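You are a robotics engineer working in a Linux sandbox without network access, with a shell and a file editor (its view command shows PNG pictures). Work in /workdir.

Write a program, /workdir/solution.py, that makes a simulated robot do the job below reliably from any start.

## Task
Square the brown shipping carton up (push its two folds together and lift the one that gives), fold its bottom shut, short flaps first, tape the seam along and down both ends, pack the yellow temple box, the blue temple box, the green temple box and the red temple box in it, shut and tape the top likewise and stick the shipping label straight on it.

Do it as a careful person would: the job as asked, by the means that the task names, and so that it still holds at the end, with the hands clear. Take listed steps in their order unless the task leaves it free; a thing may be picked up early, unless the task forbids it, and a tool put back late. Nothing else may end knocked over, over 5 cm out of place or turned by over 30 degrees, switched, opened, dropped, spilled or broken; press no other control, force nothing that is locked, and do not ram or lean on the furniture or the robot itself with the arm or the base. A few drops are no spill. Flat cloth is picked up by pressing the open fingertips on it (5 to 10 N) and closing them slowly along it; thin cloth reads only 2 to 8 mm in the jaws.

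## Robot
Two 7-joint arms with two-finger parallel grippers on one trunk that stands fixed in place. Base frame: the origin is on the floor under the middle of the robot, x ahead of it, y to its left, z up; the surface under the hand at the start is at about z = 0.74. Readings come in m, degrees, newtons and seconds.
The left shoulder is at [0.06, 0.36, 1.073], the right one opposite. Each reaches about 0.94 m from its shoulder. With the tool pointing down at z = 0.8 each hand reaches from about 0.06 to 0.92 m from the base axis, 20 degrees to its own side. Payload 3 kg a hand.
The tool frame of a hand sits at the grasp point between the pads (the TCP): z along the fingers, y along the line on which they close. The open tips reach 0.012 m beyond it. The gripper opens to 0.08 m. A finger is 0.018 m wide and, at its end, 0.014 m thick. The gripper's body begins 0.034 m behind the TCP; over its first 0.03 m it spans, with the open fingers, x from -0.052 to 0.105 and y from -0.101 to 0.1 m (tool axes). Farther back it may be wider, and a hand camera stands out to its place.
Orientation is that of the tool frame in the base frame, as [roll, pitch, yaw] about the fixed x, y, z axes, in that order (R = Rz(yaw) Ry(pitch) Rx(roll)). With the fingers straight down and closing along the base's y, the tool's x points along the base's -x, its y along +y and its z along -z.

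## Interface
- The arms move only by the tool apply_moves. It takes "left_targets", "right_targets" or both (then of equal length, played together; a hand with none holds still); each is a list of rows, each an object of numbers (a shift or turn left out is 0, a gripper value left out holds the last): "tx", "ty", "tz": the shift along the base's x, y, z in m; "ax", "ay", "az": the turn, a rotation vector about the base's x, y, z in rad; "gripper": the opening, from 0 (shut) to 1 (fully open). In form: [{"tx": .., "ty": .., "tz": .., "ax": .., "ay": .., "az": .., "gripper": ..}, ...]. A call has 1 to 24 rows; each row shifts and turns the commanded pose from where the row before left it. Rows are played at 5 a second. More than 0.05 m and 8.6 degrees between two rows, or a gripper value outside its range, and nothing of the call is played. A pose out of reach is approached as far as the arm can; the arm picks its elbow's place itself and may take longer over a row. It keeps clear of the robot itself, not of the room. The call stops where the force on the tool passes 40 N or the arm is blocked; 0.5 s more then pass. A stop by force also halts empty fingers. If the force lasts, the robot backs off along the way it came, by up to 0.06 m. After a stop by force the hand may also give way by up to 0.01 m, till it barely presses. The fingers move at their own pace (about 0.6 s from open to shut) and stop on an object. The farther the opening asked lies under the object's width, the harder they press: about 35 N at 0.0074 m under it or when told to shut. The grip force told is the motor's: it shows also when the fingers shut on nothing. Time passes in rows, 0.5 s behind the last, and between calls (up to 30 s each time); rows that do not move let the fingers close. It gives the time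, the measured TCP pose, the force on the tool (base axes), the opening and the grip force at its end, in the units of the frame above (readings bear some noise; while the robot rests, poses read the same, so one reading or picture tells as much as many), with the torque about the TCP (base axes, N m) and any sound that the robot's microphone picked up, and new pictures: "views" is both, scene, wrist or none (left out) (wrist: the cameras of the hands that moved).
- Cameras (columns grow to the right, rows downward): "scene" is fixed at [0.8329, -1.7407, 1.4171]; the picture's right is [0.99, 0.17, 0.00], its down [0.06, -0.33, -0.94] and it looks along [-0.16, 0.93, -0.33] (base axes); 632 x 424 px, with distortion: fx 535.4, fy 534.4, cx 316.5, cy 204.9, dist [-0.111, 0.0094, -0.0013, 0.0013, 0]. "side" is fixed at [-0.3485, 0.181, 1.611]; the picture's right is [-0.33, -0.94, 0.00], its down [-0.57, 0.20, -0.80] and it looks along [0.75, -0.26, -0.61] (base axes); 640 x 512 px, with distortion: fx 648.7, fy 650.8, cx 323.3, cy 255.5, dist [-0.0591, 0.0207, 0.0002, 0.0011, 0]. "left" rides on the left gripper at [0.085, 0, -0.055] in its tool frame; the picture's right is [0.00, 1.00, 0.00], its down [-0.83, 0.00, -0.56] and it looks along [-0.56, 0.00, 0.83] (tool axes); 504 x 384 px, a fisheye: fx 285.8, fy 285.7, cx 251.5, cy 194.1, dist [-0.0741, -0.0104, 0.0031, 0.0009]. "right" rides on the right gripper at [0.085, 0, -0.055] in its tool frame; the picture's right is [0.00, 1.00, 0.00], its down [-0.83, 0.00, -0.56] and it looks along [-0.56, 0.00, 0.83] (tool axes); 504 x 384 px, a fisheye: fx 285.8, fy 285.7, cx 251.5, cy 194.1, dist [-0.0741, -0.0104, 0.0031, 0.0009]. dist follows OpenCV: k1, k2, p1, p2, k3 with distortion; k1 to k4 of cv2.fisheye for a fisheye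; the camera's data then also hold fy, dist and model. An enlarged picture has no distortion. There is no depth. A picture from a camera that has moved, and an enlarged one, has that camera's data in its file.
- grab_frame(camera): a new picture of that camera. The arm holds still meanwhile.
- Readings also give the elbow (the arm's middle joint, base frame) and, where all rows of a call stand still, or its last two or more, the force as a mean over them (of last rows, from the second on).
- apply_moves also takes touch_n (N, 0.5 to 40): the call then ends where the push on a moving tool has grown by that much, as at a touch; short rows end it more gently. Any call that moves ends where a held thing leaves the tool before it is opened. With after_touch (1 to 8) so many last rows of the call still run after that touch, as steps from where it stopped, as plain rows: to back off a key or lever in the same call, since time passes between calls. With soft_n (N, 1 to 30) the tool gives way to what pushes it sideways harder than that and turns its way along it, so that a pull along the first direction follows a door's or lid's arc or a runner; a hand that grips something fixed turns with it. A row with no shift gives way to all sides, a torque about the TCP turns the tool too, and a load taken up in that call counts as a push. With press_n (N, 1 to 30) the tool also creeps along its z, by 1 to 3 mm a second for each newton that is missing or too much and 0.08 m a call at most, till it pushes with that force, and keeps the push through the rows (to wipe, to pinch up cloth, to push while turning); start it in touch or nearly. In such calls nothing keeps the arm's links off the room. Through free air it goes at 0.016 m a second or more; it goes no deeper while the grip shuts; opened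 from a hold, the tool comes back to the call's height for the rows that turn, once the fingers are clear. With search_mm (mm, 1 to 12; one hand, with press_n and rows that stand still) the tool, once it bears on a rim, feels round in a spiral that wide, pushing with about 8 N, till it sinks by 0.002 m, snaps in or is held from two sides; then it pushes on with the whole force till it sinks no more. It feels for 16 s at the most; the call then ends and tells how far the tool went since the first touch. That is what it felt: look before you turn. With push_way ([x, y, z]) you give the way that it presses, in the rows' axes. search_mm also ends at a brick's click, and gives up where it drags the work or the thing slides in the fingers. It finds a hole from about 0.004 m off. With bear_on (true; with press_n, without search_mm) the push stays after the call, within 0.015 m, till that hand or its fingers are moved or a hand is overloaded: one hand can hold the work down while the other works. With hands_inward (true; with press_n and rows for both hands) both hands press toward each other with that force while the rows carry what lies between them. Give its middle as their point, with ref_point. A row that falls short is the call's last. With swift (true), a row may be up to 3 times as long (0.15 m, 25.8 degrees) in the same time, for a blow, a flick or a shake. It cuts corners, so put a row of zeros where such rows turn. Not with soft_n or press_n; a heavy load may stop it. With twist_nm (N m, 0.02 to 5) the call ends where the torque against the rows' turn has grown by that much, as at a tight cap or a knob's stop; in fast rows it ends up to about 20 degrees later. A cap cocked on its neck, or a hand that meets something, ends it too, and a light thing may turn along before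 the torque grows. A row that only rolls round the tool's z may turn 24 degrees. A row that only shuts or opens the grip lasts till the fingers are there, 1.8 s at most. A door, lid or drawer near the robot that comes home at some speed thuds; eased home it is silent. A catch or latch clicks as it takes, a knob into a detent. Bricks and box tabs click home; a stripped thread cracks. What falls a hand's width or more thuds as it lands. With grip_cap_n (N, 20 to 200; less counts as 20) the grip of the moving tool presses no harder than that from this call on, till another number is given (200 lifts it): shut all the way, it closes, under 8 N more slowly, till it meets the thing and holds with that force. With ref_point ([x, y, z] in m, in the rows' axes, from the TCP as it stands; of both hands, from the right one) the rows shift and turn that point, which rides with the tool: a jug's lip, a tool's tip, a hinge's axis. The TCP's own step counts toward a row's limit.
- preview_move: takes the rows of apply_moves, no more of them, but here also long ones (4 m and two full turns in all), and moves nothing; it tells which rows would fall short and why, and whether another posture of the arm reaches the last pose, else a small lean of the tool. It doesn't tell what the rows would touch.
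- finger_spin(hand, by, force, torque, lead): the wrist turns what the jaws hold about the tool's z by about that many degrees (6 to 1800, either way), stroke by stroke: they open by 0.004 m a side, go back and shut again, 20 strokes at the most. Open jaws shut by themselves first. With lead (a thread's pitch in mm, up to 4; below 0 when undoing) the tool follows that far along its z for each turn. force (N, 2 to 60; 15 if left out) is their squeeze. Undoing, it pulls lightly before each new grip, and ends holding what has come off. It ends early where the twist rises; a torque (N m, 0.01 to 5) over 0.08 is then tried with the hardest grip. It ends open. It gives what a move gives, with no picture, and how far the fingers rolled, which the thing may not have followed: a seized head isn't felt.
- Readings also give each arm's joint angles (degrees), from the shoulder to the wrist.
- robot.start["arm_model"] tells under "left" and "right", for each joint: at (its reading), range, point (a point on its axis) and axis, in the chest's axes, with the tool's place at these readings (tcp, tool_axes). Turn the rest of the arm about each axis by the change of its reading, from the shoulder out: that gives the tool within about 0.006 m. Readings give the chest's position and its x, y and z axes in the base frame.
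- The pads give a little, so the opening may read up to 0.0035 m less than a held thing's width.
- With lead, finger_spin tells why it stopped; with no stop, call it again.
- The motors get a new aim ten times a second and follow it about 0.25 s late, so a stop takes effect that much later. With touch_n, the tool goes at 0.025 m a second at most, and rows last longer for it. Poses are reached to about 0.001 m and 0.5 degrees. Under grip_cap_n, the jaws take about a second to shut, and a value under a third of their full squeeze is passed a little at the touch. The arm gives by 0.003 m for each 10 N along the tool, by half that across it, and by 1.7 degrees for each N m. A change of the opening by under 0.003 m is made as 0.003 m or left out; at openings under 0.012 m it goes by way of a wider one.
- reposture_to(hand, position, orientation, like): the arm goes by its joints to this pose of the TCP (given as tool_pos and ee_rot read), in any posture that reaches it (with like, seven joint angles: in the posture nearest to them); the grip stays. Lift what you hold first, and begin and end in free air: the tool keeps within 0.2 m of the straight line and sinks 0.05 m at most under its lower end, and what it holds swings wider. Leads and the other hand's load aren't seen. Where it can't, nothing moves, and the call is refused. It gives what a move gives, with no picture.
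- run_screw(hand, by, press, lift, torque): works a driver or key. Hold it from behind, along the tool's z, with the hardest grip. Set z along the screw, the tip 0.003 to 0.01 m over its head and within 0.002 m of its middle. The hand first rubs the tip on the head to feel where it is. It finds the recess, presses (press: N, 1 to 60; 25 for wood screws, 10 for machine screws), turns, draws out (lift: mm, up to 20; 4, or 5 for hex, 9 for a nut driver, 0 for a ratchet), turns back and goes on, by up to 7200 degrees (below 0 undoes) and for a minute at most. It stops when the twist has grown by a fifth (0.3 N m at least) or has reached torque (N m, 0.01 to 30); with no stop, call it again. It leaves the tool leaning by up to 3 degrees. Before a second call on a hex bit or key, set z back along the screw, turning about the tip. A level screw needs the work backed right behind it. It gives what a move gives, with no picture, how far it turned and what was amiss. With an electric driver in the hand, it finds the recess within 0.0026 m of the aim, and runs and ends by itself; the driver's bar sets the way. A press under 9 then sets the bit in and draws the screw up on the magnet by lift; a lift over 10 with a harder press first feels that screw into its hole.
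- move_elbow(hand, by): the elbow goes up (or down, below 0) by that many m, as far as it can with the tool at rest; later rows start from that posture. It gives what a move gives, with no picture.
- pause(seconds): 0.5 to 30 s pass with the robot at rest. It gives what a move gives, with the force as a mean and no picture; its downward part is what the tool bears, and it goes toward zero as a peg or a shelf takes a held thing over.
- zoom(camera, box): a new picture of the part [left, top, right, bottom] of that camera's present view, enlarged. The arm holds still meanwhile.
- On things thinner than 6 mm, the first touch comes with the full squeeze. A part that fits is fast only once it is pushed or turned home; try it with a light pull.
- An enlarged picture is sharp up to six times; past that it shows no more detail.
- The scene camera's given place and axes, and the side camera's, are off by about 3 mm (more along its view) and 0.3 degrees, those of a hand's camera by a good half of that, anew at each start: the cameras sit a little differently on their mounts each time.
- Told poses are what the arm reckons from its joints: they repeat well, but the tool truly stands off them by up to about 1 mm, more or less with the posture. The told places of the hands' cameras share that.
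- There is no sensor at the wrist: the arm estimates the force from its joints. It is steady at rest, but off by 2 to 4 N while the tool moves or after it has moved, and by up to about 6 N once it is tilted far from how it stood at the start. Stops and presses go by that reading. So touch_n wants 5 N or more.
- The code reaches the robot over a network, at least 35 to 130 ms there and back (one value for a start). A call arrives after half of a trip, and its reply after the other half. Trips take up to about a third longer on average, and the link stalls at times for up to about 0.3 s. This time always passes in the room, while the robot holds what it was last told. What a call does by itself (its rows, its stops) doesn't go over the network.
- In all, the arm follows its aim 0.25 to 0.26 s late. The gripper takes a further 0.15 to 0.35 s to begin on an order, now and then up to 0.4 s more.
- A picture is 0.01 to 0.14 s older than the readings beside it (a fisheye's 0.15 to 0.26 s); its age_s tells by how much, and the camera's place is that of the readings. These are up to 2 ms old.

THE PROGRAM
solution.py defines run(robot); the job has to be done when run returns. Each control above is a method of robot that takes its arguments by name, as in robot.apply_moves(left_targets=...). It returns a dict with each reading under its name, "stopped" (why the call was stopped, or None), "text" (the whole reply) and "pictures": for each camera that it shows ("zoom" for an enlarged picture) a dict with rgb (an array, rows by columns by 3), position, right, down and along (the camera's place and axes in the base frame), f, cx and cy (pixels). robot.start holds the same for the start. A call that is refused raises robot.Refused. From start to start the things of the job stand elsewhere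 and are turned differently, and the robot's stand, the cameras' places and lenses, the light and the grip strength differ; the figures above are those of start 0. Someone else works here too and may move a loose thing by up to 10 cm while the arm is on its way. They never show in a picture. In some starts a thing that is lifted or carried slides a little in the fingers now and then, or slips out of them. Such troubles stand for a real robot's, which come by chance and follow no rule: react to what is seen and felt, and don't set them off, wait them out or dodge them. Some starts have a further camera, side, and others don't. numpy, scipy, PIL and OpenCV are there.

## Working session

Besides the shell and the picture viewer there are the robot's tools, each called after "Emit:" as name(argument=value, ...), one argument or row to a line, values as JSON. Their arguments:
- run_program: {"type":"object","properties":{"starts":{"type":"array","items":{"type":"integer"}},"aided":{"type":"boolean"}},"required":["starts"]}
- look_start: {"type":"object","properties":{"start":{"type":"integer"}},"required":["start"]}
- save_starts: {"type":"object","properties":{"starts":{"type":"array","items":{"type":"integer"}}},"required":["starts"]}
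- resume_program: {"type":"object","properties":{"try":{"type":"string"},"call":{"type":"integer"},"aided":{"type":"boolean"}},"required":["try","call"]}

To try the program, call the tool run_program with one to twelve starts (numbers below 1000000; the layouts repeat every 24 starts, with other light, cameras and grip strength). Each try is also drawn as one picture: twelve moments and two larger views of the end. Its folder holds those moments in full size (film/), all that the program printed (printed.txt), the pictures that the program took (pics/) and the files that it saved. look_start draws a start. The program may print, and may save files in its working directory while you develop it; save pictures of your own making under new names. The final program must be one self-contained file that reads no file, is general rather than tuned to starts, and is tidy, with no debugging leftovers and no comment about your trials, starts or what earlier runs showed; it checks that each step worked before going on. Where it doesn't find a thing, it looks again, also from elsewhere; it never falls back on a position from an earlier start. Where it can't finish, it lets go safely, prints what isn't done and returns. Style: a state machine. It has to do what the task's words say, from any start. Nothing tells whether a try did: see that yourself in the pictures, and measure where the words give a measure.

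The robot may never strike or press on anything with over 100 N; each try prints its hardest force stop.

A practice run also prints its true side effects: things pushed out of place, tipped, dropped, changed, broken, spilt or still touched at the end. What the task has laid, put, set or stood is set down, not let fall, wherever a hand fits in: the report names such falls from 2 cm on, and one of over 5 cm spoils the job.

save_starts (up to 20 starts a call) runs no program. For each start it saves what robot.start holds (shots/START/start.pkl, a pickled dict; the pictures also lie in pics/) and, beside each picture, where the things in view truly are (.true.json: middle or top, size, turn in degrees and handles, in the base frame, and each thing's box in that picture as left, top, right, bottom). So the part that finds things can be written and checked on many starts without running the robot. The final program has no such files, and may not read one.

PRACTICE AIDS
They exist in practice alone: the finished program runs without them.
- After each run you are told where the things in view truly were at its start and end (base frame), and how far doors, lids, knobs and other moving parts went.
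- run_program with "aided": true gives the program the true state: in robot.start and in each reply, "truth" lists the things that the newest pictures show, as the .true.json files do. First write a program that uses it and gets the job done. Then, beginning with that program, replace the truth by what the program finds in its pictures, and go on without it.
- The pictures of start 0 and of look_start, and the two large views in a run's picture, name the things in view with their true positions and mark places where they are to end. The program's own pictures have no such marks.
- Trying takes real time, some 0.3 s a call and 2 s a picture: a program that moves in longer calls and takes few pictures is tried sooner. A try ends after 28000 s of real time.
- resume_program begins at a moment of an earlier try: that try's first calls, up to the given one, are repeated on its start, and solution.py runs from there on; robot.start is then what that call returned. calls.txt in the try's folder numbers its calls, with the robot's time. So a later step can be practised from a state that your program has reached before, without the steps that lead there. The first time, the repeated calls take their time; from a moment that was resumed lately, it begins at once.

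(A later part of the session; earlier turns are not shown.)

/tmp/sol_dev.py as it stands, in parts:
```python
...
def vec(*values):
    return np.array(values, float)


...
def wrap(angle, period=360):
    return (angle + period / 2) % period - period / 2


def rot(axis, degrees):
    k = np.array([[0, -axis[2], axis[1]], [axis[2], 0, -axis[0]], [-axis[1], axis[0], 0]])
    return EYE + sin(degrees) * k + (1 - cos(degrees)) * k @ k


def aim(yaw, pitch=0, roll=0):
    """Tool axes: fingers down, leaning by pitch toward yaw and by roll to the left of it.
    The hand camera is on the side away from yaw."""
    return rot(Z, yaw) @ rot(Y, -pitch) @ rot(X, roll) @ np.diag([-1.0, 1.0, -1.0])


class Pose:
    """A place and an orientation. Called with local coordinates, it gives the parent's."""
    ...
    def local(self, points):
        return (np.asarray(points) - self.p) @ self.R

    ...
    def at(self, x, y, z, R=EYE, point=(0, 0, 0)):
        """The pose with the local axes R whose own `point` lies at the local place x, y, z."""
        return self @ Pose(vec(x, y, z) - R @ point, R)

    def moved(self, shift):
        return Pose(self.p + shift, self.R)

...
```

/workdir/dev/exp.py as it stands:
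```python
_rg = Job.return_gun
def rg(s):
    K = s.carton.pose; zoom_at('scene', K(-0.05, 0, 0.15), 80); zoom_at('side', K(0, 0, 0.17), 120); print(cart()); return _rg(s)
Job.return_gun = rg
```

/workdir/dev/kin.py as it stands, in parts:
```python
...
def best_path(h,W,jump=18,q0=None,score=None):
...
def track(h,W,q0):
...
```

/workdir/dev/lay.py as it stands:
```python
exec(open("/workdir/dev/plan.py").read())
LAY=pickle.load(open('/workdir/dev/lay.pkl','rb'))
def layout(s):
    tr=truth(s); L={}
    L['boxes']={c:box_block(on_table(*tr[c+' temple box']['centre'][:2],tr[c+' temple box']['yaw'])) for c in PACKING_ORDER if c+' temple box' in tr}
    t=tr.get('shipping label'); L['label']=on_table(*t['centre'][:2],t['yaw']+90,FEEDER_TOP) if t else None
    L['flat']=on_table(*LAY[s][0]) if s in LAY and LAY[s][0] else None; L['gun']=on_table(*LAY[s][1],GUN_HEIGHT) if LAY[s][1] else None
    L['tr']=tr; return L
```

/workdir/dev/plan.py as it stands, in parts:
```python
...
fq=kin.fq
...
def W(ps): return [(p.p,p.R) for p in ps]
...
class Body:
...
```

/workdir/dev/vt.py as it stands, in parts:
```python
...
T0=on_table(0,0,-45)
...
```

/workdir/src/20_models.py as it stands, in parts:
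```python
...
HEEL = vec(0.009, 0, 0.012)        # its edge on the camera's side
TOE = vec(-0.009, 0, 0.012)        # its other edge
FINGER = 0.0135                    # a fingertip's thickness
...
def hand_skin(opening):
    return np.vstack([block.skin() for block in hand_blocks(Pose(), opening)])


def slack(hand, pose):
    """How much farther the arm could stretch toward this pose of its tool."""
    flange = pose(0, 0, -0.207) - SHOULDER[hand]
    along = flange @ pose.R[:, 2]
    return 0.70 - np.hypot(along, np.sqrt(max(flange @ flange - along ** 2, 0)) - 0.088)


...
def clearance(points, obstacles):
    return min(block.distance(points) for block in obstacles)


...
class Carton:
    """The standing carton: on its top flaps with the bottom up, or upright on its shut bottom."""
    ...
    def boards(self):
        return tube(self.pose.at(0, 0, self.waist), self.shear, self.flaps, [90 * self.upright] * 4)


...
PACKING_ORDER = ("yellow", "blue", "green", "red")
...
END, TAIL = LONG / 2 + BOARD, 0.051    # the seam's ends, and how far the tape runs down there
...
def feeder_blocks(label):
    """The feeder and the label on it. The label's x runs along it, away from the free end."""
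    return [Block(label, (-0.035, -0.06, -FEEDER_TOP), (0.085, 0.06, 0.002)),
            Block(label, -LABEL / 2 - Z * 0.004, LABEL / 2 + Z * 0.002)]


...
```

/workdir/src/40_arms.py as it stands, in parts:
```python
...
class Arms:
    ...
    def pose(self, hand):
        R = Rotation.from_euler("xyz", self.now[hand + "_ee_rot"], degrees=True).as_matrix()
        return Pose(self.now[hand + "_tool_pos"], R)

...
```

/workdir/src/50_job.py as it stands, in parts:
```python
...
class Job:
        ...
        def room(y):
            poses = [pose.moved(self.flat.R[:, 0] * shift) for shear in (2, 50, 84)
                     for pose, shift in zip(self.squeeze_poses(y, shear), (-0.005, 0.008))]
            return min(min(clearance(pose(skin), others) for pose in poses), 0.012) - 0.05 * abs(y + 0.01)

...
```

```bash
cd /workdir; rm dev/exp.py; cat dev/vt.py | head -30; cat > dev/f1.py <<'EOF'
exec(open("/workdir/dev/lay.py").read())
H=0.075
def lathe(P,turn,tilt,lean=(42,40,6)):
    edge=HEEL if tilt>0 else TOE
    left=P.at(0,0,0,rot(X,turn)).at(-END+0.003,0,edge[0],aim(180,tilt-90),edge)
    R=rot(X,lean[1])@aim(180,90-lean[0])@rot(X,lean[2])
    return left,P.at(END-0.003,0,0,R,TOE+Y*FINGER*np.sign(lean[2]))
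if __name__=='__main__':
  P=Pose(); sk=hand_skin(0); so=hand_skin(0.08)
  for b,r in((42,6),(42,-6),(45,5),(38,6)):
    l,rr=lathe(P,0,42,(b,40,r)); p=rr(sk); print(b,r,'tip',(p[sk[:,2]>0][:,0].min()-END).round(4),'body',(p[sk[:,2]<-0.02][:,0].min()-END).round(4),'low',p[:,2].min().round(3))
  for t in(45,42,-45,-50):
    p=lathe(P,0,t)[0](so); m=(so[:,2]<-0.02)&((p[:,2]<H+0.003)); print(t,'body',(-END-p[m][:,0].max()).round(4),'zrange',p[:,2].min().round(3),p[:,2].max().round(3))
  for edge,uc in((0.15,0.60),(0.05,0.62)):
   K=T0.at(uc,edge+0.133,0.189-H,rot(Z,-15)); E=T0.at(0.70,edge+0.125,H,rot(Z,-15))
   for u2,y2,z2,pit in((0.62,-45,0.22,0),(0.66,-30,0.22,0),(0.66,-15,0.22,20),(0.66,-30,0.22,20),(0.62,-45,0.22,15)):
    A_=T0.at(u2,edge+0.125,z2,rot(Z,y2)@rot(Y,pit)); print(edge,uc,u2,y2,z2,pit)
    for s in(1,-1):
      for mid in(20,0,-20):
        seq=[(K,0,42),(K.moved(Z*0.06),0,42)]+[(A_,s*t,np.interp(t,(0,90,180),(42,mid,-48))) for t in range(0,181,30)]+[(E.moved(Z*0.06),s*180,-48),(E,s*180,-48)]
        ps=[lathe(*a)[0] for a in seq]; m,Q=kin.best_path('left',W(ps))
        if not isinstance(Q,str): m2,Q2=kin.track('left',W(ps),Q[0]); print('   ',s,mid,round(m),round(m2),' '.join(fq(q) for q in Q2[np.linspace(0,len(Q2)-1,4).astype(int)]))
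EOF
time python3 dev/f1.py
```

```text
import sys,glob,json,time,pickle,os
sys.path.insert(0,'/workdir/dev')
exec(''.join(open(f).read() for f in sorted(glob.glob('/workdir/src/[1-9]*.py'))))
from lib0 import loadcam
np.set_printoptions(precision=4,suppress=True,linewidth=200)
def truth(s):
    tr={}
    for g in glob.glob(f'/workdir/shots/{s}/pics/000_*.true.json'):
        d=json.load(open(g)); d=d['things'] if isinstance(d,dict) else d
        for t in d: tr[t['name']]=t
    return tr
def shot0(s,h):
    c=loadcam(f'/workdir/shots/{s}/pics/000_{h}.png'); return Shot(c,white_of(c))
T0=on_table(0,0,-45)
_fit=fit; LOG=[]
def fit(sights,model,*a,**k):
    r=_fit(sights,model,*a,**k); LOG.append((sights,model(r[0]),r)); return r
def draw(entry,size=400):
    sights,shapes,r=entry; out=[]
    for v,w in sights:
        im=np.dstack([w*100+128]*3).astype(np.uint8); im[~v.shown]=(90,60,60)
        cs,_=cv2.findContours(v.outline(shapes),cv2.RETR_LIST,cv2.CHAIN_APPROX_NONE); cv2.drawContours(im,cs,-1,(0,0,255),1)
        cv2.putText(im,f'{r[1]:.2f}',(5,25),0,0.8,(0,255,255),2); out.append(cv2.resize(im,(size,size),interpolation=cv2.INTER_AREA))
    return out
def show(entries,cols=4,size=400,out='/workdir/dev/m.png'):
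    ims=[i for e in entries for i in draw(e,size)]; ims+=[ims[0]*0]*(-len(ims)%cols)
    cv2.imwrite(out,np.vstack([np.hstack(ims[i:i+cols]) for i in range(0,len(ims),cols)]))
42 6 tip -0.003 body 0.0083 low -0.062
42 -6 tip -0.003 body 0.0083 low -0.062
45 5 tip -0.003 body 0.005 low -0.059
38 6 tip -0.003 body 0.0131 low -0.065
45 body 0.0154 zrange -0.004 0.227
42 body 0.0179 zrange -0.004 0.218
-45 body 0.0062 zrange -0.227 0.034
-50 body 0.0001 zrange -0.241 0.023
0.15 0.6 0.62 -45 0.22 0
    1 20 38 0 [65 36 -21 108 123 20 56] [84 45 -56 110 139 57 1] [76 73 -72 97 144 108 -70] [97 99 -83 90 137 61 -66]
    1 0 40 15 [65 36 -21 108 123 20 56] [77 45 -52 108 134 69 4] [70 67 -67 89 130 108 -69] [94 84 -71 88 126 51 -74]
    1 -20 35 2 [65 36 -21 108 123 20 56] [76 51 -56 106 137 83 10] [65 73 -70 79 128 115 -61] [97 97 -82 90 135 60 -67]
    -1 20 1 0 [-28 84 72 110 -124 29 -135] [-23 99 90 83 -30 55 -202] [-27 83 80 110 20 -1 -151] [29 54 23 92 32 -4 -57]
0.15 0.6 0.66 -30 0.22 0
    1 20 2 0 [65 36 -21 108 123 20 56] [91 49 -57 105 158 39 -3] [60 41 -33 100 125 69 -85] [83 67 -51 86 111 36 -83]
    1 0 22 8 [65 36 -21 108 123 20 56] [81 43 -48 106 150 51 -4] [81 65 -68 99 140 92 -63] [96 90 -76 89 130 55 -71]
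    1 -20 33 7 [65 36 -21 108 123 20 56] [76 44 -45 106 147 62 -0] [74 64 -65 91 130 98 -58] [96 92 -77 89 132 57 -70]
0.15 0.6 0.66 -15 0.22 20
    -1 20 9 2 [-15 61 55 105 -125 10 -111] [-20 68 74 101 -38 19 -151] [12 40 46 108 39 -25 -108] [53 52 -6 84 83 11 -88]
    -1 0 21 1 [-15 61 55 105 -125 10 -111] [-16 61 65 104 -50 4 -138] [38 32 18 104 54 -20 -110] [53 52 -6 84 83 11 -88]
    -1 -20 9 -2 [-15 61 55 105 -125 10 -111] [-11 55 70 94 -60 42 -164] [-16 59 65 102 -62 9 -141] [5 46 43 112 -11 -33 -141]
0.15 0.6 0.66 -30 0.22 20
    1 20 11 0 [-72 -75 107 116 136 57 90] [-74 -91 87 104 135 57 54] [-90 -99 80 100 157 100 -34] [-83 -99 97 90 137 61 -66]
    1 0 11 0 [-72 -75 107 116 136 57 90] [-77 -85 90 105 140 65 48] [-96 -99 77 94 156 108 -29] [-83 -99 97 90 137 61 -66]
    1 -20 11 0 [-72 -75 107 116 136 57 90] [-80 -78 94 105 143 71 43] [-103 -92 79 84 147 114 -28] [-83 -99 97 90 137 61 -66]
    -1 20 24 17 [-17 63 57 106 -124 12 -115] [-18 76 80 88 -28 41 -174] [-4 46 56 107 17 -10 -108] [28 54 23 92 28 -4 -53]
    -1 0 18 14 [-17 63 57 106 -124 12 -115] [-22 83 83 94 -51 30 -163] [10 37 37 109 4 -12 -87] [27 54 23 93 23 -5 -49]
    -1 -20 11 -2 [-17 63 57 106 -124 12 -115] [-15 68 78 89 -57 46 -184] [-22 79 77 99 -56 13 -156] [3 48 44 109 -12 -33 -125]
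0.15 0.6 0.62 -45 0.22 15
    1 20 32 23 [65 36 -21 108 123 20 56] [35 27 7 102 103 18 -1] [31 35 -2 91 76 61 -71] [37 53 15 87 59 0 -78]
    1 0 32 0 [103 62 -66 114 131 48 82] [96 69 -81 108 135 77 27] [76 86 -93 87 142 117 -51] [97 99 -83 90 137 61 -66]
    1 -20 32 23 [65 36 -21 108 123 20 56] [7 33 33 101 84 31 10] [6 47 33 76 35 66 -44] [27 54 23 93 22 -5 -48]
    -1 20 6 1 [-19 66 60 107 -123 15 -119] [-19 88 89 79 -34 62 -189] [-22 61 70 110 -8 3 -106] [25 55 23 94 5 -5 -33]
    -1 0 6 1 [-19 66 60 107 -123 15 -119] [-24 87 86 90 -34 45 -191] [-16 50 64 112 8 -4 -115] [27 54 23 93 19 -5 -45]
    -1 -20 6 1 [-19 66 60 107 -123 15 -119] [-27 88 85 97 -37 33 -193] [-7 42 56 112 25 -11 -124] [28 54 23 92 31 -4 -56]
0.05 0.62 0.62 -45 0.22 0
    1 20 19 0 [89 45 -37 103 126 21 71] [93 42 -54 110 145 48 -2] [87 66 -69 103 142 99 -72] [104 92 -77 88 129 50 -62]
    1 0 38 15 [89 45 -37 103 126 21 71] [81 38 -44 110 138 58 -2] [77 56 -58 96 123 95 -73] [101 84 -69 87 123 44 -66]
    1 -20 38 15 [89 45 -37 103 126 21 71] [84 46 -52 109 140 73 6] [77 66 -67 88 125 107 -63] [101 84 -69 87 123 44 -66]
    -1 20 6 0 [32 43 21 117 0 -24 -199] [-19 93 84 93 -24 41 -202] [-19 87 84 112 24 -13 -157] [44 54 14 90 38 -6 -51]
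0.05 0.62 0.66 -30 0.22 0
    1 0 7 0 [89 45 -37 103 126 21 71] [96 48 -54 107 163 49 -8] [93 64 -68 102 142 84 -64] [103 90 -75 87 128 49 -63]
    1 -20 17 5 [89 45 -37 103 126 21 71] [89 46 -49 107 157 61 -6] [90 70 -73 97 139 95 -55] [104 93 -78 88 129 51 -61]
0.05 0.62 0.66 -15 0.22 20
    -1 20 15 -2 [-4 61 55 102 -127 17 -103] [-5 58 71 95 -59 37 -150] [-11 69 70 103 -51 7 -125] [12 48 47 111 -2 -33 -100]
    -1 0 16 -2 [-4 61 55 102 -127 17 -103] [-3 54 68 94 -62 39 -152] [-5 56 60 102 -63 3 -120] [20 43 35 110 -10 -33 -112]
    -1 -20 10 0 [-4 61 55 102 -127 17 -103] [-7 62 65 94 -122 9 -67] [-6 92 96 106 -140 78 5] [-4 99 80 86 -121 43 35]
0.05 0.62 0.66 -30 0.22 20
    1 20 4 0 [-68 -70 112 109 132 43 95] [-74 -56 115 97 115 22 42] [-78 -81 91 101 140 84 -41] [-75 -98 98 88 133 55 -58]
    1 0 4 4 [-68 -70 112 109 132 43 95] [-76 -53 115 100 123 34 34] [-83 -74 95 95 129 88 -39] [-77 -89 105 87 127 49 -63]
    1 -20 4 1 [-68 -70 112 109 132 43 95] [-91 -39 133 99 122 34 22] [-97 -53 117 86 103 81 -40] [-75 -98 98 88 133 55 -58]
    -1 20 14 14 [-11 72 65 105 -127 26 -114] [-12 77 80 92 -37 34 -162] [11 42 49 107 20 -16 -101] [44 54 14 90 37 -6 -50]
    -1 0 20 8 [-11 72 65 105 -127 26 -114] [-14 81 81 97 -60 24 -149] [32 33 23 108 13 -15 -82] [45 54 14 89 41 -6 -54]
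    -1 -20 12 -2 [-11 72 65 105 -127 26 -114] [-7 67 79 89 -65 49 -175] [-12 72 72 99 -60 11 -150] [11 49 44 109 -10 -33 -133]
0.05 0.62 0.62 -45 0.22 15
    1 20 25 15 [104 56 -56 106 128 32 84] [98 41 -57 105 122 35 14] [90 63 -75 98 124 92 -64] [101 84 -69 87 123 44 -66]
    1 0 25 13 [-75 -57 123 107 129 33 85] [-81 -47 115 107 125 53 19] [-99 -53 117 91 107 88 -62] [-78 -86 109 87 124 46 -65]
    1 -20 25 15 [-75 -57 123 107 129 33 85] [-101 -34 137 105 116 51 13] [-107 -53 123 81 97 93 -55] [-79 -84 111 87 123 44 -66]
    -1 20 15 5 [-11 72 65 105 -127 26 -114] [-16 88 88 87 -38 52 -181] [-11 56 67 113 3 -7 -108] [42 54 14 93 16 -7 -31]
    -1 0 15 7 [-11 72 65 105 -127 26 -114] [-19 89 87 96 -45 37 -180] [-4 46 58 114 3 -12 -101] [42 54 14 93 17 -7 -32]
    -1 -20 3 3 [-11 72 65 105 -127 26 -114] [-21 89 84 101 -50 25 -179] [8 38 49 113 28 -17 -117] [45 54 14 89 43 -5 -55]
real	0m19.831s
user	0m19.520s
sys	0m0.324s
```

```bash
cd /workdir; cat > dev/f2.py <<'EOF'
exec(open("/workdir/dev/f1.py").read().split("if __name__")[0])
import random
def seqf(edge,uc,p):
    u2,y2,z2,pit,t0,t1,t2,t3,ue,ye=p
    K=T0.at(uc,edge+0.133,0.189-H,rot(Z,-15)); E=T0.at(ue,edge+0.13,H,rot(Z,ye)); A_=T0.at(u2,edge+0.125,z2,rot(Z,y2)@rot(Y,pit))
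    return [(K,0,t0),(K.moved(Z*0.05),0,t0)]+[(A_,t,np.interp(t,(0,60,120,180),(t0,t1,t2,t3))) for t in range(0,181,30)]+[(E.moved(Z*0.06),180,-44),(E,180,-44)]
def ev(p,verbose=False):
    sc=[]
    for edge,uc in((0.15,0.60),(0.05,0.62)):
        ps=[lathe(*a)[0] for a in seqf(edge,uc,p)]
        Q=kin.iks('left',ps[0].p,ps[0].R); Q=Q[(Q[:,1]>0)&(Q[:,4]>0)&(Q[:,5]>0)]
        if not len(Q): return -99
        q0=Q[((Q-A(65,36,-21,108,123,20,56))**2).sum(1).argmin()]
        m,Q=kin.track('left',W(ps),q0)
        if m<0: return -50
        b=Body('left',Q[::4],0.08); sl=min(slack('right',lathe(*a)[1]) for a in seqf(edge,uc,p))
        sc.append(min(m,Q[:,5].min()+12,b.room(edge)*1000,sl*1000+10))
        if verbose: print('  ',edge,round(m),'q6min',round(Q[:,5].min()),'room',round(b.room(edge)*1000),'rslack',round(sl*1000),' '.join(fq(q) for q in Q[np.linspace(0,len(Q)-1,6).astype(int)]))
    return min(sc)
from multiprocessing import Pool
def rnd(i):
    r=np.random.default_rng(i); p=[r.uniform(.58,.7),r.uniform(-55,-25),r.uniform(.19,.26),r.uniform(0,25),45,r.uniform(0,45),r.uniform(-30,30),r.uniform(-44,-10),0.70,r.uniform(-30,-15)]
    return ev(p),np.round(p,2).tolist()
if __name__=='__main__':
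    with Pool() as P_: R=sorted(P_.map(rnd,range(300)),reverse=True)
    for s,p in R[:6]: print(round(s),p); ev(p,True)
EOF
nproc; time python3 dev/f2.py
```

```text
2multiprocessing.pool.RemoteTraceback: 
"""
Traceback (most recent call last):
  File "/workdir/dev/f2.py", line 23, in rnd
    return ev(p),np.round(p,2).tolist()
           ~~^^^
  File "/workdir/dev/f2.py", line 13, in ev
    q0=Q[((Q-A(65,36,-21,108,123,20,56))**2).sum(1).argmin()]
             ^
NameError: name 'A' is not defined
"""

The above exception was the direct cause of the following exception:

Traceback (most recent call last):
  File "/workdir/dev/f2.py", line 25, in <module>
    with Pool() as P_: R=sorted(P_.map(rnd,range(300)),reverse=True)
                                ~~~~~~^^^^^^^^^^^^^^^^
NameError: name 'A' is not defined

real	0m0.668s
user	0m0.749s
sys	0m0.091s
```

```bash
cd /workdir; sed -i 's/Q-A(65/Q-vec(65/' dev/f2.py; export OMP_NUM_THREADS=1; time python3 dev/f2.py
```

```text
19 [0.65, -34.96, 0.23, 5.19, 45.0, 8.0, 1.64, -33.89, 0.7, -15.57]
   0.15 25 q6min 16 room 37 rslack 41 [64 35 -19 108 115 18 63] [45 29 -4 99 86 23 56] [45 32 -11 104 129 53 -28] [48 35 -18 103 128 64 -78] [65 38 -38 97 102 58 -98] [75 60 -39 85 113 29 -95]
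   0.05 18 q6min 7 room 40 rslack 76 [70 39 -15 100 118 9 67] [66 31 -18 99 95 20 58] [70 34 -30 106 142 53 -27] [76 39 -39 107 143 65 -75] [89 45 -57 101 115 60 -94] [93 71 -54 85 121 33 -81]
19 [0.59, -39.81, 0.21, 12.29, 45.0, 15.19, 8.03, -17.0, 0.7, -26.64]
   0.15 26 q6min 16 room 46 rslack 93 [64 35 -19 108 115 18 63] [64 25 -27 108 71 33 72] [65 26 -32 114 125 48 -18] [67 32 -39 116 131 67 -71] [60 30 -33 109 107 62 -110] [64 58 -31 82 102 36 -102]
   0.05 17 q6min 7 room 46 rslack 126 [70 39 -15 100 118 9 67] [64 23 -16 110 67 22 81] [69 24 -25 114 134 39 -24] [71 28 -31 117 138 58 -77] [85 34 -49 113 119 61 -108] [83 65 -47 83 115 39 -94]
17 [0.6, -43.05, 0.25, 10.08, 45.0, 30.74, 0.66, -25.8, 0.7, -16.87]
   0.15 27 q6min 14 room 35 rslack 47 [64 35 -19 108 115 18 63] [61 24 -26 105 64 35 76] [42 21 -4 110 129 30 -35] [49 28 -22 108 115 66 -70] [72 35 -50 102 98 68 -103] [80 64 -47 86 117 36 -93]
   0.05 17 q6min 7 room 35 rslack 82 [70 39 -15 100 118 9 67] [61 21 -14 108 57 25 86] [74 23 -28 110 143 28 -35] [74 29 -38 112 127 64 -70] [93 41 -64 107 109 68 -100] [92 70 -53 85 120 33 -83]
16 [0.62, -42.84, 0.23, 12.66, 45.0, 25.39, 4.18, -14.28, 0.7, -28.7]
   0.15 22 q6min 14 room 31 rslack 103 [64 35 -19 108 115 18 63] [55 28 -20 99 57 37 84] [32 26 8 104 120 25 -26] [29 30 3 104 111 54 -73] [46 31 -18 99 97 58 -108] [63 59 -32 81 102 39 -102]
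   0.05 16 q6min 7 room 31 rslack 136 [70 39 -15 100 118 9 67] [68 28 -24 101 58 32 90] [70 27 -24 105 134 27 -23] [71 32 -34 108 129 60 -70] [71 32 -35 104 109 57 -108] [74 60 -34 82 106 34 -99]
15 [0.66, -38.9, 0.23, 8.13, 45.0, 15.35, 5.69, -18.08, 0.7, -24.98]
   0.15 20 q6min 16 room 17 rslack 85 [64 35 -19 108 115 18 63] [48 32 -11 94 65 31 78] [38 32 -1 99 122 39 -20] [38 35 -6 99 123 56 -73] [46 36 -17 94 104 57 -106] [65 58 -31 83 103 35 -101]
   0.05 15 q6min 7 room 17 rslack 118 [70 39 -15 100 118 9 67] [63 32 -17 96 69 26 83] [56 32 -11 100 134 36 -23] [58 35 -18 102 136 55 -75] [68 37 -32 97 116 55 -106] [79 61 -38 83 110 32 -96]
15 [0.61, -47.18, 0.19, 13.46, 45.0, 24.39, 17.34, -12.98, 0.7, -24.42]
   0.15 30 q6min 16 room 14 rslack 83 [64 35 -19 108 115 18 63] [61 34 -30 96 64 45 78] [44 29 -9 105 119 36 -24] [44 34 -14 108 128 64 -84] [47 37 -21 98 101 66 -115] [66 58 -33 83 105 35 -101]
   0.05 20 q6min 7 room 14 rslack 116 [70 39 -15 100 118 9 67] [58 30 -14 100 55 33 88] [61 29 -16 106 130 32 -27] [61 33 -23 111 139 61 -86] [55 33 -19 103 107 57 -117] [51 54 2 81 87 11 -100]
real	0m55.162s
user	1m43.073s
sys	0m0.134s
```

```bash
cd /workdir; cat > dev/p1.py <<'EOF'
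exec(open("/workdir/dev/lay.py").read())
sk=hand_skin(0.056); fing=sk[:,2]>-0.034
for s in range(24):
    L=layout(s); B=L['boxes']; 
    if len(B)<4 or L['label'] is None or L['flat'] is None: print(s,'missing',list(B),L['label'] is None); continue
    lf=[t for n,t in L['tr'].items() if 'leaflet' in n]
    edge=[0.15,0.10,0.05][int(np.argmin(np.abs(T0.local(L['flat'].p)[1]-vec(0.315,0.265,0.215))))]
    o=f"{s} e{edge} lab{T0.local(L['label'].p)[:2].round(2)} "
    for i,c in enumerate(PACKING_ORDER):
        b=B[c]; oth=[B[k] for k in PACKING_ORDER[i+1:]]; best=[]
        for end in(0,180):
            g=b.pose.at(0,0,0,rot(Z,end)).at(0.011,0,0.029,aim(0)); P=g(sk)
            cb=clearance(P,oth) if oth else 1; cf=clearance(P,feeder_blocks(L['label']))
            u=next(u for u in np.arange(0.6,0.9,0.01) if clearance(P,Carton(T0.at(u,edge+0.13,0,rot(Z,-15)),True).boards())>0.012 and T0.local(P)[:,0].max()<u)
            best.append((min(cb,cf,0.006)-u*0.01,cb,cf,u,slack('right',g)))
        _,cb,cf,u,sl=max(best); t=T0.local(b.pose.p)
        o+=f"|{c[0]} {t[0]*100:.0f},{t[1]*100:.0f},{wrap(b.pose.yaw+45-90,180):.0f} b{min(cb,.099)*1000:.0f} f{min(cf,.099)*1000:.0f} u{u*100:.0f} "+('SLACK' if sl<0.02 else '')
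    print(o)
EOF
python3 dev/p1.py; cat src/30_vision.py
```

```text
0 e0.1 lab[0.33 0.51] |y 35,20,-9 b7 f99 u61 |b 28,26,9 b33 f95 u60 |g 40,35,7 b12 f8 u63 |r 30,39,49 b99 f-2 u60 
1 e0.15 lab[0.42 0.46] |y 45,17,10 b14 f99 u67 |b 34,15,-48 b33 f99 u60 |g 42,34,-54 b33 f-1 u64 |r 31,30,3 b99 f52 u60 
2 e0.15 lab[0.35 0.55] |y 39,28,-6 b30 f99 u65 |b 28,25,32 b43 f99 u60 |g 39,41,1 b4 f19 u61 |r 32,44,0 b99 f0 u60 
3 e0.15 lab[0.35 0.55] |y 39,26,2 b8 f99 u65 |b 31,26,-2 b48 f99 u60 |g 39,41,1 b8 f19 u61 |r 31,41,-2 b99 f20 u60 
4 e0.15 lab[0.38 0.49] |y 41,21,1 b23 f99 u67 |b 29,23,-72 b39 f99 u60 |g 40,35,-6 b7 f20 u63 |r 32,35,10 b99 f17 u60 
5 e0.1 lab[0.36 0.56] |y 41,28,4 b30 f99 u65 |b 31,24,10 b73 f99 u60 |g 39,42,-25 b25 f8 u60 |r 28,43,-28 b99 f29 u60 
6 e0.1 lab[0.41 0.57] |y 49,28,2 b1 f99 u73 |b 43,22,1 b54 f99 u68 |g 49,42,-22 b30 f11 u60 |r 37,38,-5 b99 f62 u60 
7 e0.15 lab[0.35 0.55] |y 39,26,2 b5 f99 u65 |b 30,27,47 b31 f99 u60 |g 39,41,1 b8 f19 u61 |r 31,41,-2 b99 f20 u60 
8 e0.15 lab[0.4 0.5] |y 44,21,2 b29 f99 u70 |b 33,20,-25 b48 f99 u60 |g 44,36,1 b8 f20 u67 |r 36,36,-2 b99 f20 u60 
9 e0.15 lab[0.32 0.49] |y 40,20,11 b12 f99 u66 |b 32,19,7 b51 f99 u60 |g 39,35,-22 b16 f34 u62 |r 30,35,13 b99 f21 u60 
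10 e0.15 lab[0.35 0.55] |y 39,26,2 b30 f99 u65 |b 28,21,43 b67 f99 u60 |g 39,41,1 b8 f19 u61 |r 31,41,-2 b99 f20 u60 
11 e0.1 lab[0.33 0.56] |y 42,23,-9 b30 f99 u67 |b 31,26,-24 b51 f99 u60 |g 37,40,-27 b52 f20 u60 |r 52,49,-72 b99 f51 u60 
12 e0.15 lab[0.34 0.54] |y 39,25,-5 b7 f99 u65 |b 29,23,-57 b47 f99 u60 |g 40,39,12 b13 f35 u62 |r 32,37,3 b99 f36 u60 
13 e0.05 lab[0.35 0.45] |y 42,15,6 b24 f99 u68 |b 29,11,-82 b47 f99 u60 |g 39,31,1 b8 f20 u61 |r 31,31,-2 b99 f20 u60 
14 e0.15 lab[0.35 0.55] |y 39,26,2 b8 f99 u65 |b 31,26,-2 b57 f99 u60 |g 39,41,1 b30 f19 u61 |r 27,43,23 b99 f1 u60 
15 e0.15 lab[0.35 0.55] |y 39,26,2 b11 f99 u65 |b 30,22,-90 b12 f99 u60 |g 32,46,-75 b15 f-13 u60 |r 30,35,-1 b99 f80 u60 
16 e0.15 lab[0.35 0.55] |y 39,26,2 b-0 f99 u65 |b 29,27,81 b24 f99 u60 |g 39,41,1 b8 f19 u61 |r 31,41,-2 b99 f20 u60 
17 e0.15 lab[0.35 0.55] |y 39,26,2 b8 f99 u65 |b 31,26,-2 b44 f99 u60 |g 39,41,1 b30 f19 u61 |r 27,39,-10 b99 f43 u60 
18 e0.15 lab[0.35 0.55] |y 39,24,31 b9 f99 u64 |b 31,26,-2 b43 f99 u60 |g 39,43,-8 b30 f0 u61 |r 27,39,2 b99 f41 u60 
19 e0.15 lab[0.35 0.55] |y 39,26,2 b29 f99 u65 |b 29,23,2 b66 f99 u60 |g 39,41,1 b30 f19 u61 |r 27,41,13 b99 f31 u60 
20 e0.05 lab[0.38 0.5 ] |y 42,22,-11 b25 f99 u66 |b 34,36,-82 b30 f-11 u60 |g 44,38,-1 b90 f10 u60 |r 32,21,-3 b99 f99 u60 
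21 e0.15 lab[0.35 0.55] |y 39,26,2 b-2 f99 u65 |b 29,27,89 b27 f99 u60 |g 42,39,13 b10 f39 u63 |r 30,37,84 b99 f23 u60 
22 e0.1 lab[0.34 0.56] |y 39,25,-7 b25 f99 u64 |b 29,27,-5 b43 f99 u60 |g 39,39,-19 b9 f40 u60 |r 31,43,4 b99 f6 u60 
23 e0.05 lab[0.33 0.47] |y 41,18,1 b31 f99 u66 |b 28,21,-4 b55 f99 u60 |g 41,34,4 b26 f17 u60 |r 29,38,-66 b99 f-3 u60 
# ---------------------------------------------------------------- vision

FINGER_ROW, BODY_ROW = 252, 360    # the hand's own fingers and its body show below these rows

# A colour is a range of hues and a saturation, in logarithmic chroma against the robot's white.
COLOURS = {"brown": (36, 70, 0.40), "yellow": (71, 100, 0.90), "green": (130, 175, 0.62),
           "blue": (195, 240, 0.58), "red": (-2, 22, 0.85), "orange": (22, 74, 1.02)}


def white_of(picture):
    """The colour of the hand's white body, which fills the bottom of its camera's picture."""
    return np.median(picture["rgb"][-12:-2, 200:300].reshape(-1, 3), axis=0)


class Shot:
    """A picture of a hand camera, with the solids that may hide things in it."""

    def __init__(self, picture, white, hiding=(), last_row=FINGER_ROW):
        self.picture, self.white, self.hiding, self.last_row = picture, white, list(hiding), last_row
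        self.pose = Pose(picture["position"], np.column_stack([picture[k] for k in ("right", "down", "along")]))

    def colours_at(self, points):
        """The picture at a grid of points in space, and where it shows them."""
        cam, c = self.picture, self.pose.local(points)
        radius = np.hypot(c[..., 0], c[..., 1]) + 1e-12
        angle = np.arctan2(radius, c[..., 2])
        scale = angle * np.polyval([*cam["dist"][::-1], 1], angle ** 2) / radius
        u = (cam["cx"] + cam["f"] * scale * c[..., 0]).astype(np.float32)
        v = (cam["cy"] + cam["fy"] * scale * c[..., 1]).astype(np.float32)
        rgb = cv2.GaussianBlur(cam["rgb"].astype(np.float32), (0, 0), 0.7)
        shown = ((u > 1) & (u < rgb.shape[1] - 2) & (v > 1) & (v < self.last_row)
                 & (np.hypot(u - cam["cx"], v - cam["cy"]) < 0.505 * rgb.shape[1]))
        return cv2.remap(rgb, u, v, cv2.INTER_LINEAR), shown


class Patch:
    """Part of a shot, resampled at a grid of points in space."""

    def __init__(self, shot, points):
        self.points = points
        rgb, self.shown = shot.colours_at(points)
        level = np.log((rgb + 4) / (shot.white + 4))
        self.warm, self.yellowish = level[..., 0] - level[..., 1], level[..., 1] - level[..., 2]
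        self.hue = np.degrees(np.arctan2(self.yellowish, self.warm))
        self.saturation = np.hypot(self.warm, self.yellowish)
        self.light = (rgb / shot.white).max(axis=-1)

    def evidence(self, colour):
        """From 1 where the colour shows to -1 where it does not; 0 where that can't be told."""
        low, high, full = COLOURS[colour]
        fits = np.abs(wrap(self.hue - (low + high) / 2)) < (high - low) / 2
        weight = np.clip(4 * self.saturation / full - 2, -1, 1)
        weight = np.where(fits, weight * (self.saturation < 1.8 * full), np.where(weight < 0, -1.0, -0.5))
        return (weight * np.clip(self.light / 0.08 - 1, 0, 1) * self.shown).astype(np.float32)

    def blobs(self, mask):
        """The pixels of each connected part of a mask, largest first."""
        mask = cv2.morphologyEx(mask.astype(np.uint8), cv2.MORPH_OPEN, np.ones((2, 2), np.uint8))
        count, labels, stats, _ = cv2.connectedComponentsWithStats(mask)
        return [labels == i for i in sorted(range(1, count), key=lambda i: -stats[i, cv2.CC_STAT_AREA])[:8]]


class Plan(Patch):
    """A shot laid onto a level plane around a place."""
    CELL = 0.002

    def __init__(self, shot, middle, half):
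        steps = np.arange(-half, half, self.CELL)
        x, y = np.meshgrid(steps, steps)
        super().__init__(shot, middle + np.dstack([x, y, 0 * x]))

    def rectangles(self, mask):
        """For each blob: its middle, its long side's bearing, its length and its width."""
        for blob in self.blobs(mask):
            middle, size, angle = cv2.minAreaRect(self.points[blob][:, :2].astype(np.float32))
            yield np.array(middle), angle + 90 * (size[1] > size[0]), max(size), min(size)


class View(Patch):
    """A shot as a pinhole camera would take it that is aimed at a ball in space."""
    SIZE = 560

    def __init__(self, shot, middle, radius):
        along = unit(middle - shot.pose.p)
        right = unit(np.cross(shot.pose.R[:, 1], along))
        self.pose = Pose(shot.pose.p, np.column_stack([right, np.cross(along, right), along]))
        self.focal = self.SIZE / 2 / np.tan(np.arcsin(min(radius / np.linalg.norm(middle - shot.pose.p), 0.85)))
        self.enlarged = self.focal / shot.picture["f"]
        self.zoom = shot.picture["f"] / np.linalg.norm(middle - shot.pose.p)      # camera pixels in a metre
        steps = (np.arange(self.SIZE) - self.SIZE / 2) / self.focal
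        x, y = np.meshgrid(steps, steps)
        super().__init__(shot, self.pose(np.dstack([x, y, 1 + 0 * x])))
        self.shown &= self.outline(shot.hiding) == 0

    def outline(self, shapes):
        """The mask of convex shapes, each given by its points."""
        mask = np.zeros((self.SIZE, self.SIZE), np.uint8)
        for points in shapes:
            c = self.pose.local(points)
            if c[:, 2].max() > 0.02:
                pixels = c[:, :2] / np.maximum(c[:, 2:], 0.02) * self.focal + self.SIZE / 2
                cv2.fillConvexPoly(mask, cv2.convexHull(np.round(pixels * 16).astype(np.int32)), 1, shift=4)
        return mask

    def filled(self, weight, shapes):
        """Evidence with the white sticker inside a thing's coloured rim counted as the thing."""
        inside = self.outline(shapes) > 0
        parts = [b for b in self.blobs(weight > 0.3) if (b & inside).sum() > 0.4 * b.sum()]
        if not parts:
            return weight
        core = hull_of(parts)
        paper = np.percentile(self.light[core], 95)
        white = cv2.morphologyEx(((self.light > 0.8 * paper) & (self.saturation < 0.2)).astype(np.uint8),
                                 cv2.MORPH_CLOSE, self.brush(2))
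        stickers = [b for b in self.blobs(white) if (b & core).sum() > 0.35 * b.sum() and (b & inside).sum() > 0.97 * b.sum()]
        whole = hull_of(parts + [cv2.dilate(b.astype(np.uint8), self.brush(0.003 * self.zoom)) > 0 for b in stickers])
        return np.where((cv2.erode(whole.astype(np.uint8), self.brush(0.5)) > 0) & self.shown, np.float32(1), weight)

    def brush(self, radius):
        """A disc with a radius in the camera's own pixels."""
        return cv2.getStructuringElement(cv2.MORPH_ELLIPSE, (2 * int(radius * self.enlarged + 0.5) + 1,) * 2)


def hull_of(masks):
    hull = np.zeros(masks[0].shape, np.uint8)
    cv2.fillConvexPoly(hull, cv2.convexHull(cv2.findNonZero(np.any(masks, axis=0).astype(np.uint8))), 1)
    return hull > 0


def fit(sights, model, guess, spread, pull=0.0, rounds=22):
    """The numbers for which the model's outline covers the most evidence in the sights, which are
    pairs of a view and its evidence; `pull` holds each number to its guess. It also gives how well
    the two sides of the outline agree with the evidence, from -1 to 1."""
    guess, spread = np.array(guess, float), np.array(spread, float)

    def gain(step):
        shapes, total = model(guess + step * spread), 0.0
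        for view, weight in sights:
            mask = view.outline(shapes)
            total += cv2.mean(weight, mask)[0] * cv2.countNonZero(mask)
        return total - np.sum(pull * step ** 2)

    random = np.random.default_rng(0)
    n = len(guess)
    mean, cov, best = np.zeros(n), np.eye(n), (gain(np.zeros(n)), np.zeros(n))
    for _ in range(rounds + 2 * n):
        steps = random.multivariate_normal(mean, cov, 16 + 4 * n)
        gains = np.array([gain(step) for step in steps])
        elite = steps[np.argsort(-gains)[:len(steps) // 4]]
        cov = 0.5 * cov + 0.5 * (elite - mean).T @ (elite - mean) / len(elite)
        mean = elite.mean(axis=0)
        best = max(best, (gains.max(), elite[0]), key=lambda pair: pair[0])
    numbers = guess + best[1] * spread
    return numbers, agreement(sights, model(numbers))


def agreement(sights, shapes):
    """The lesser of how well a band inside and one outside the outline's blur fit the evidence."""
    inner, outer, pixels = [], [], 0
    for view, weight in sights:
        mask, near, far = view.outline(shapes), view.brush(1.5), view.brush(4.5)
        inner.append(weight[(cv2.erode(mask, near) > cv2.erode(mask, far)) & view.shown])
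        outer.append(-weight[(cv2.dilate(mask, near) < cv2.dilate(mask, far)) & view.shown])
        pixels += min(len(inner[-1]), len(outer[-1])) / view.enlarged ** 2
    return min(np.concatenate(inner).mean(), np.concatenate(outer).mean()) if pixels > 150 else -1.0


def coloured_sights(shots, colour, middle, radius):
    views = [View(shot, middle, radius) for shot in shots]
    return [(view, view.evidence(colour)) for view in views]


def find_flat_carton(shot, near):
    plan = Plan(shot, vec(*near[:2], TABLE_Z + 0.006), 0.6)
    for middle, angle, length, width in plan.rectangles(plan.evidence("brown") > 0.3):
        if length > 0.3 and width > 0.18:
            yaw = bearing(middle) - 45 + wrap(angle - bearing(middle) + 45, 180)
            guess = on_table(*middle, yaw)
            sights = coloured_sights([shot], "brown", guess.p, 0.3)
            found, score = fit(sights, lambda q: corners_of(lying_carton(on_table(*q), 2)),
                               (*guess(-SHORT / 2, 0, 0)[:2], yaw), (0.02, 0.02, 5))
            if score > 0.45:
                return on_table(*found)
    return None


def find_table(shot, carton):
    """A pose on the table's front edge, before the flat carton, with x along the edge."""
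    plan = Plan(shot, carton(0.085, -0.1, 0), 0.4)
    place = carton.local(plan.points)
    plain = plan.shown & (plan.saturation < 0.25) & (plan.light > 0.15)
    tint = cv2.GaussianBlur(plan.warm - plan.yellowish, (0, 0), 1.5)
    beside = plain & (np.abs(place[..., 1]) < 0.05) & (np.abs(np.abs(place[..., 0] - 0.085) - 0.23) < 0.02)
    if not beside.any():
        return None
    weight = np.where(np.abs(tint - np.median(tint[beside])) < 0.08, 1, -1)
    use = plain & (np.abs(place[..., 0] - 0.085) < 0.33) & (place[..., 1] < 0.05)
    points, weight, best = plan.points[use] - carton.p, weight[use], (0, 0, 0)
    for yaw in carton.yaw + np.arange(-25, 25, 0.5):
        depth = points @ rot(Z, yaw)[:, 1]
        order = np.argsort(-depth)
        total = np.cumsum(weight[order])
        best = max(best, (total.max(), yaw, depth[order[total.argmax()]]))
    count, yaw, depth = best
    return on_table(*carton.p[:2], yaw).at(0, depth, 0) if count > 1500 and depth < -0.05 else None


def find_label(shot, near, reach, height, yaw):
    """The white label at a height over the table, with its x within 90 degrees of yaw."""
    plan = Plan(shot, vec(*near[:2], TABLE_Z + height), reach)
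    for level in (0.8, 0.68, 0.92, 0.56):
        white = ((plan.light > level) & (plan.saturation < 0.18) & plan.shown).astype(np.uint8)
        for middle, angle, length, width in plan.rectangles(cv2.morphologyEx(white, cv2.MORPH_CLOSE, np.ones((3, 3)))):
            if abs(length - LABEL[0]) > 0.02 or not -0.012 < width - LABEL[1] < 0.03:
                continue
            guess = on_table(*middle, yaw + wrap(angle - yaw, 180), height)
            view = View(shot, guess.p, 0.11)
            weight = np.clip((view.light - level) / 0.12, -1, 1)
            weight = (np.where(view.saturation < 0.2, weight, -1) * view.shown).astype(np.float32)
            weight[view.outline([guess((CORNERS - 0.5) * LABEL * 0.85)]) > 0] = 1
            found, score = fit([(view, weight)], lambda q: [on_table(*q, height)((CORNERS - 0.5) * LABEL)],
                               (*middle, guess.yaw), (0.006, 0.006, 4), rounds=14)
            if score > 0.45:
                return on_table(*found, height)
    return None


def find_box(shot, colour, near, reach, height=0.0, postures=BOX_POSTURES):
    """A box of this colour on a level surface, as a block, on whichever face it rests."""
    plan = Plan(shot, vec(*near[:2], TABLE_Z + height + 0.025), reach)
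    for middle, angle, length, width in plan.rectangles(plan.evidence(colour) > 0.3):
        if not (0.05 < length < 0.22 and 0.02 < width < 0.12):
            continue
        guess = on_table(*middle, angle, height)
        view = View(shot, guess(0, 0, 0.02), 0.12)
        sights = [(view, view.filled(view.evidence(colour), [box_block(guess, BOX + 0.02).corners()]))]
        results = []
        for size in postures:
            found, score = fit(sights, lambda q: [box_block(on_table(*q, height), size).corners()],
                               (*middle, angle), (0.012, 0.012, 12), rounds=12)
            results.append((score + 0.04 * (size is BOX), box_block(on_table(*found, height), size)))
        score, block = max(results, key=lambda result: result[0])
        if score > 0.45:
            return block
    return None


def gun_sights(shot, gun):
    view = View(shot, gun(0.07, 0, 0), 0.18)
    return [(view, np.maximum(view.evidence("red"), view.evidence("orange")))]


def find_gun(shot, near, reach):
    plan = Plan(shot, vec(*near[:2], TABLE_Z + 0.04), reach)
    mask = np.maximum(plan.evidence("red"), plan.evidence("orange")) > 0.3
    for blob in plan.blobs(cv2.dilate(mask.astype(np.uint8), np.ones((7, 7), np.uint8))):
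        blob &= mask
        orange, red = blob & (plan.hue > 45), blob & (plan.hue < 22)
        if min(orange.sum(), red.sum()) * plan.CELL ** 2 < 0.001:
            continue
        roll = plan.points[orange].mean(axis=0)
        away = plan.points[red] - roll
        handle = away[np.linalg.norm(away, axis=1) > 0.08]
        if len(handle) < 50:
            continue
        guess = on_table(*roll[:2], bearing(-handle.mean(axis=0)) - 12, GUN_HEIGHT).at(-0.13, -0.027, 0)
        found, score = fit(gun_sights(shot, guess), lambda q: gun_shapes(on_table(*q, GUN_HEIGHT)),
                           (*guess.p[:2], guess.yaw), (0.015, 0.015, 6))
        if score > 0.4:
            return on_table(*found, GUN_HEIGHT)
    return None
```

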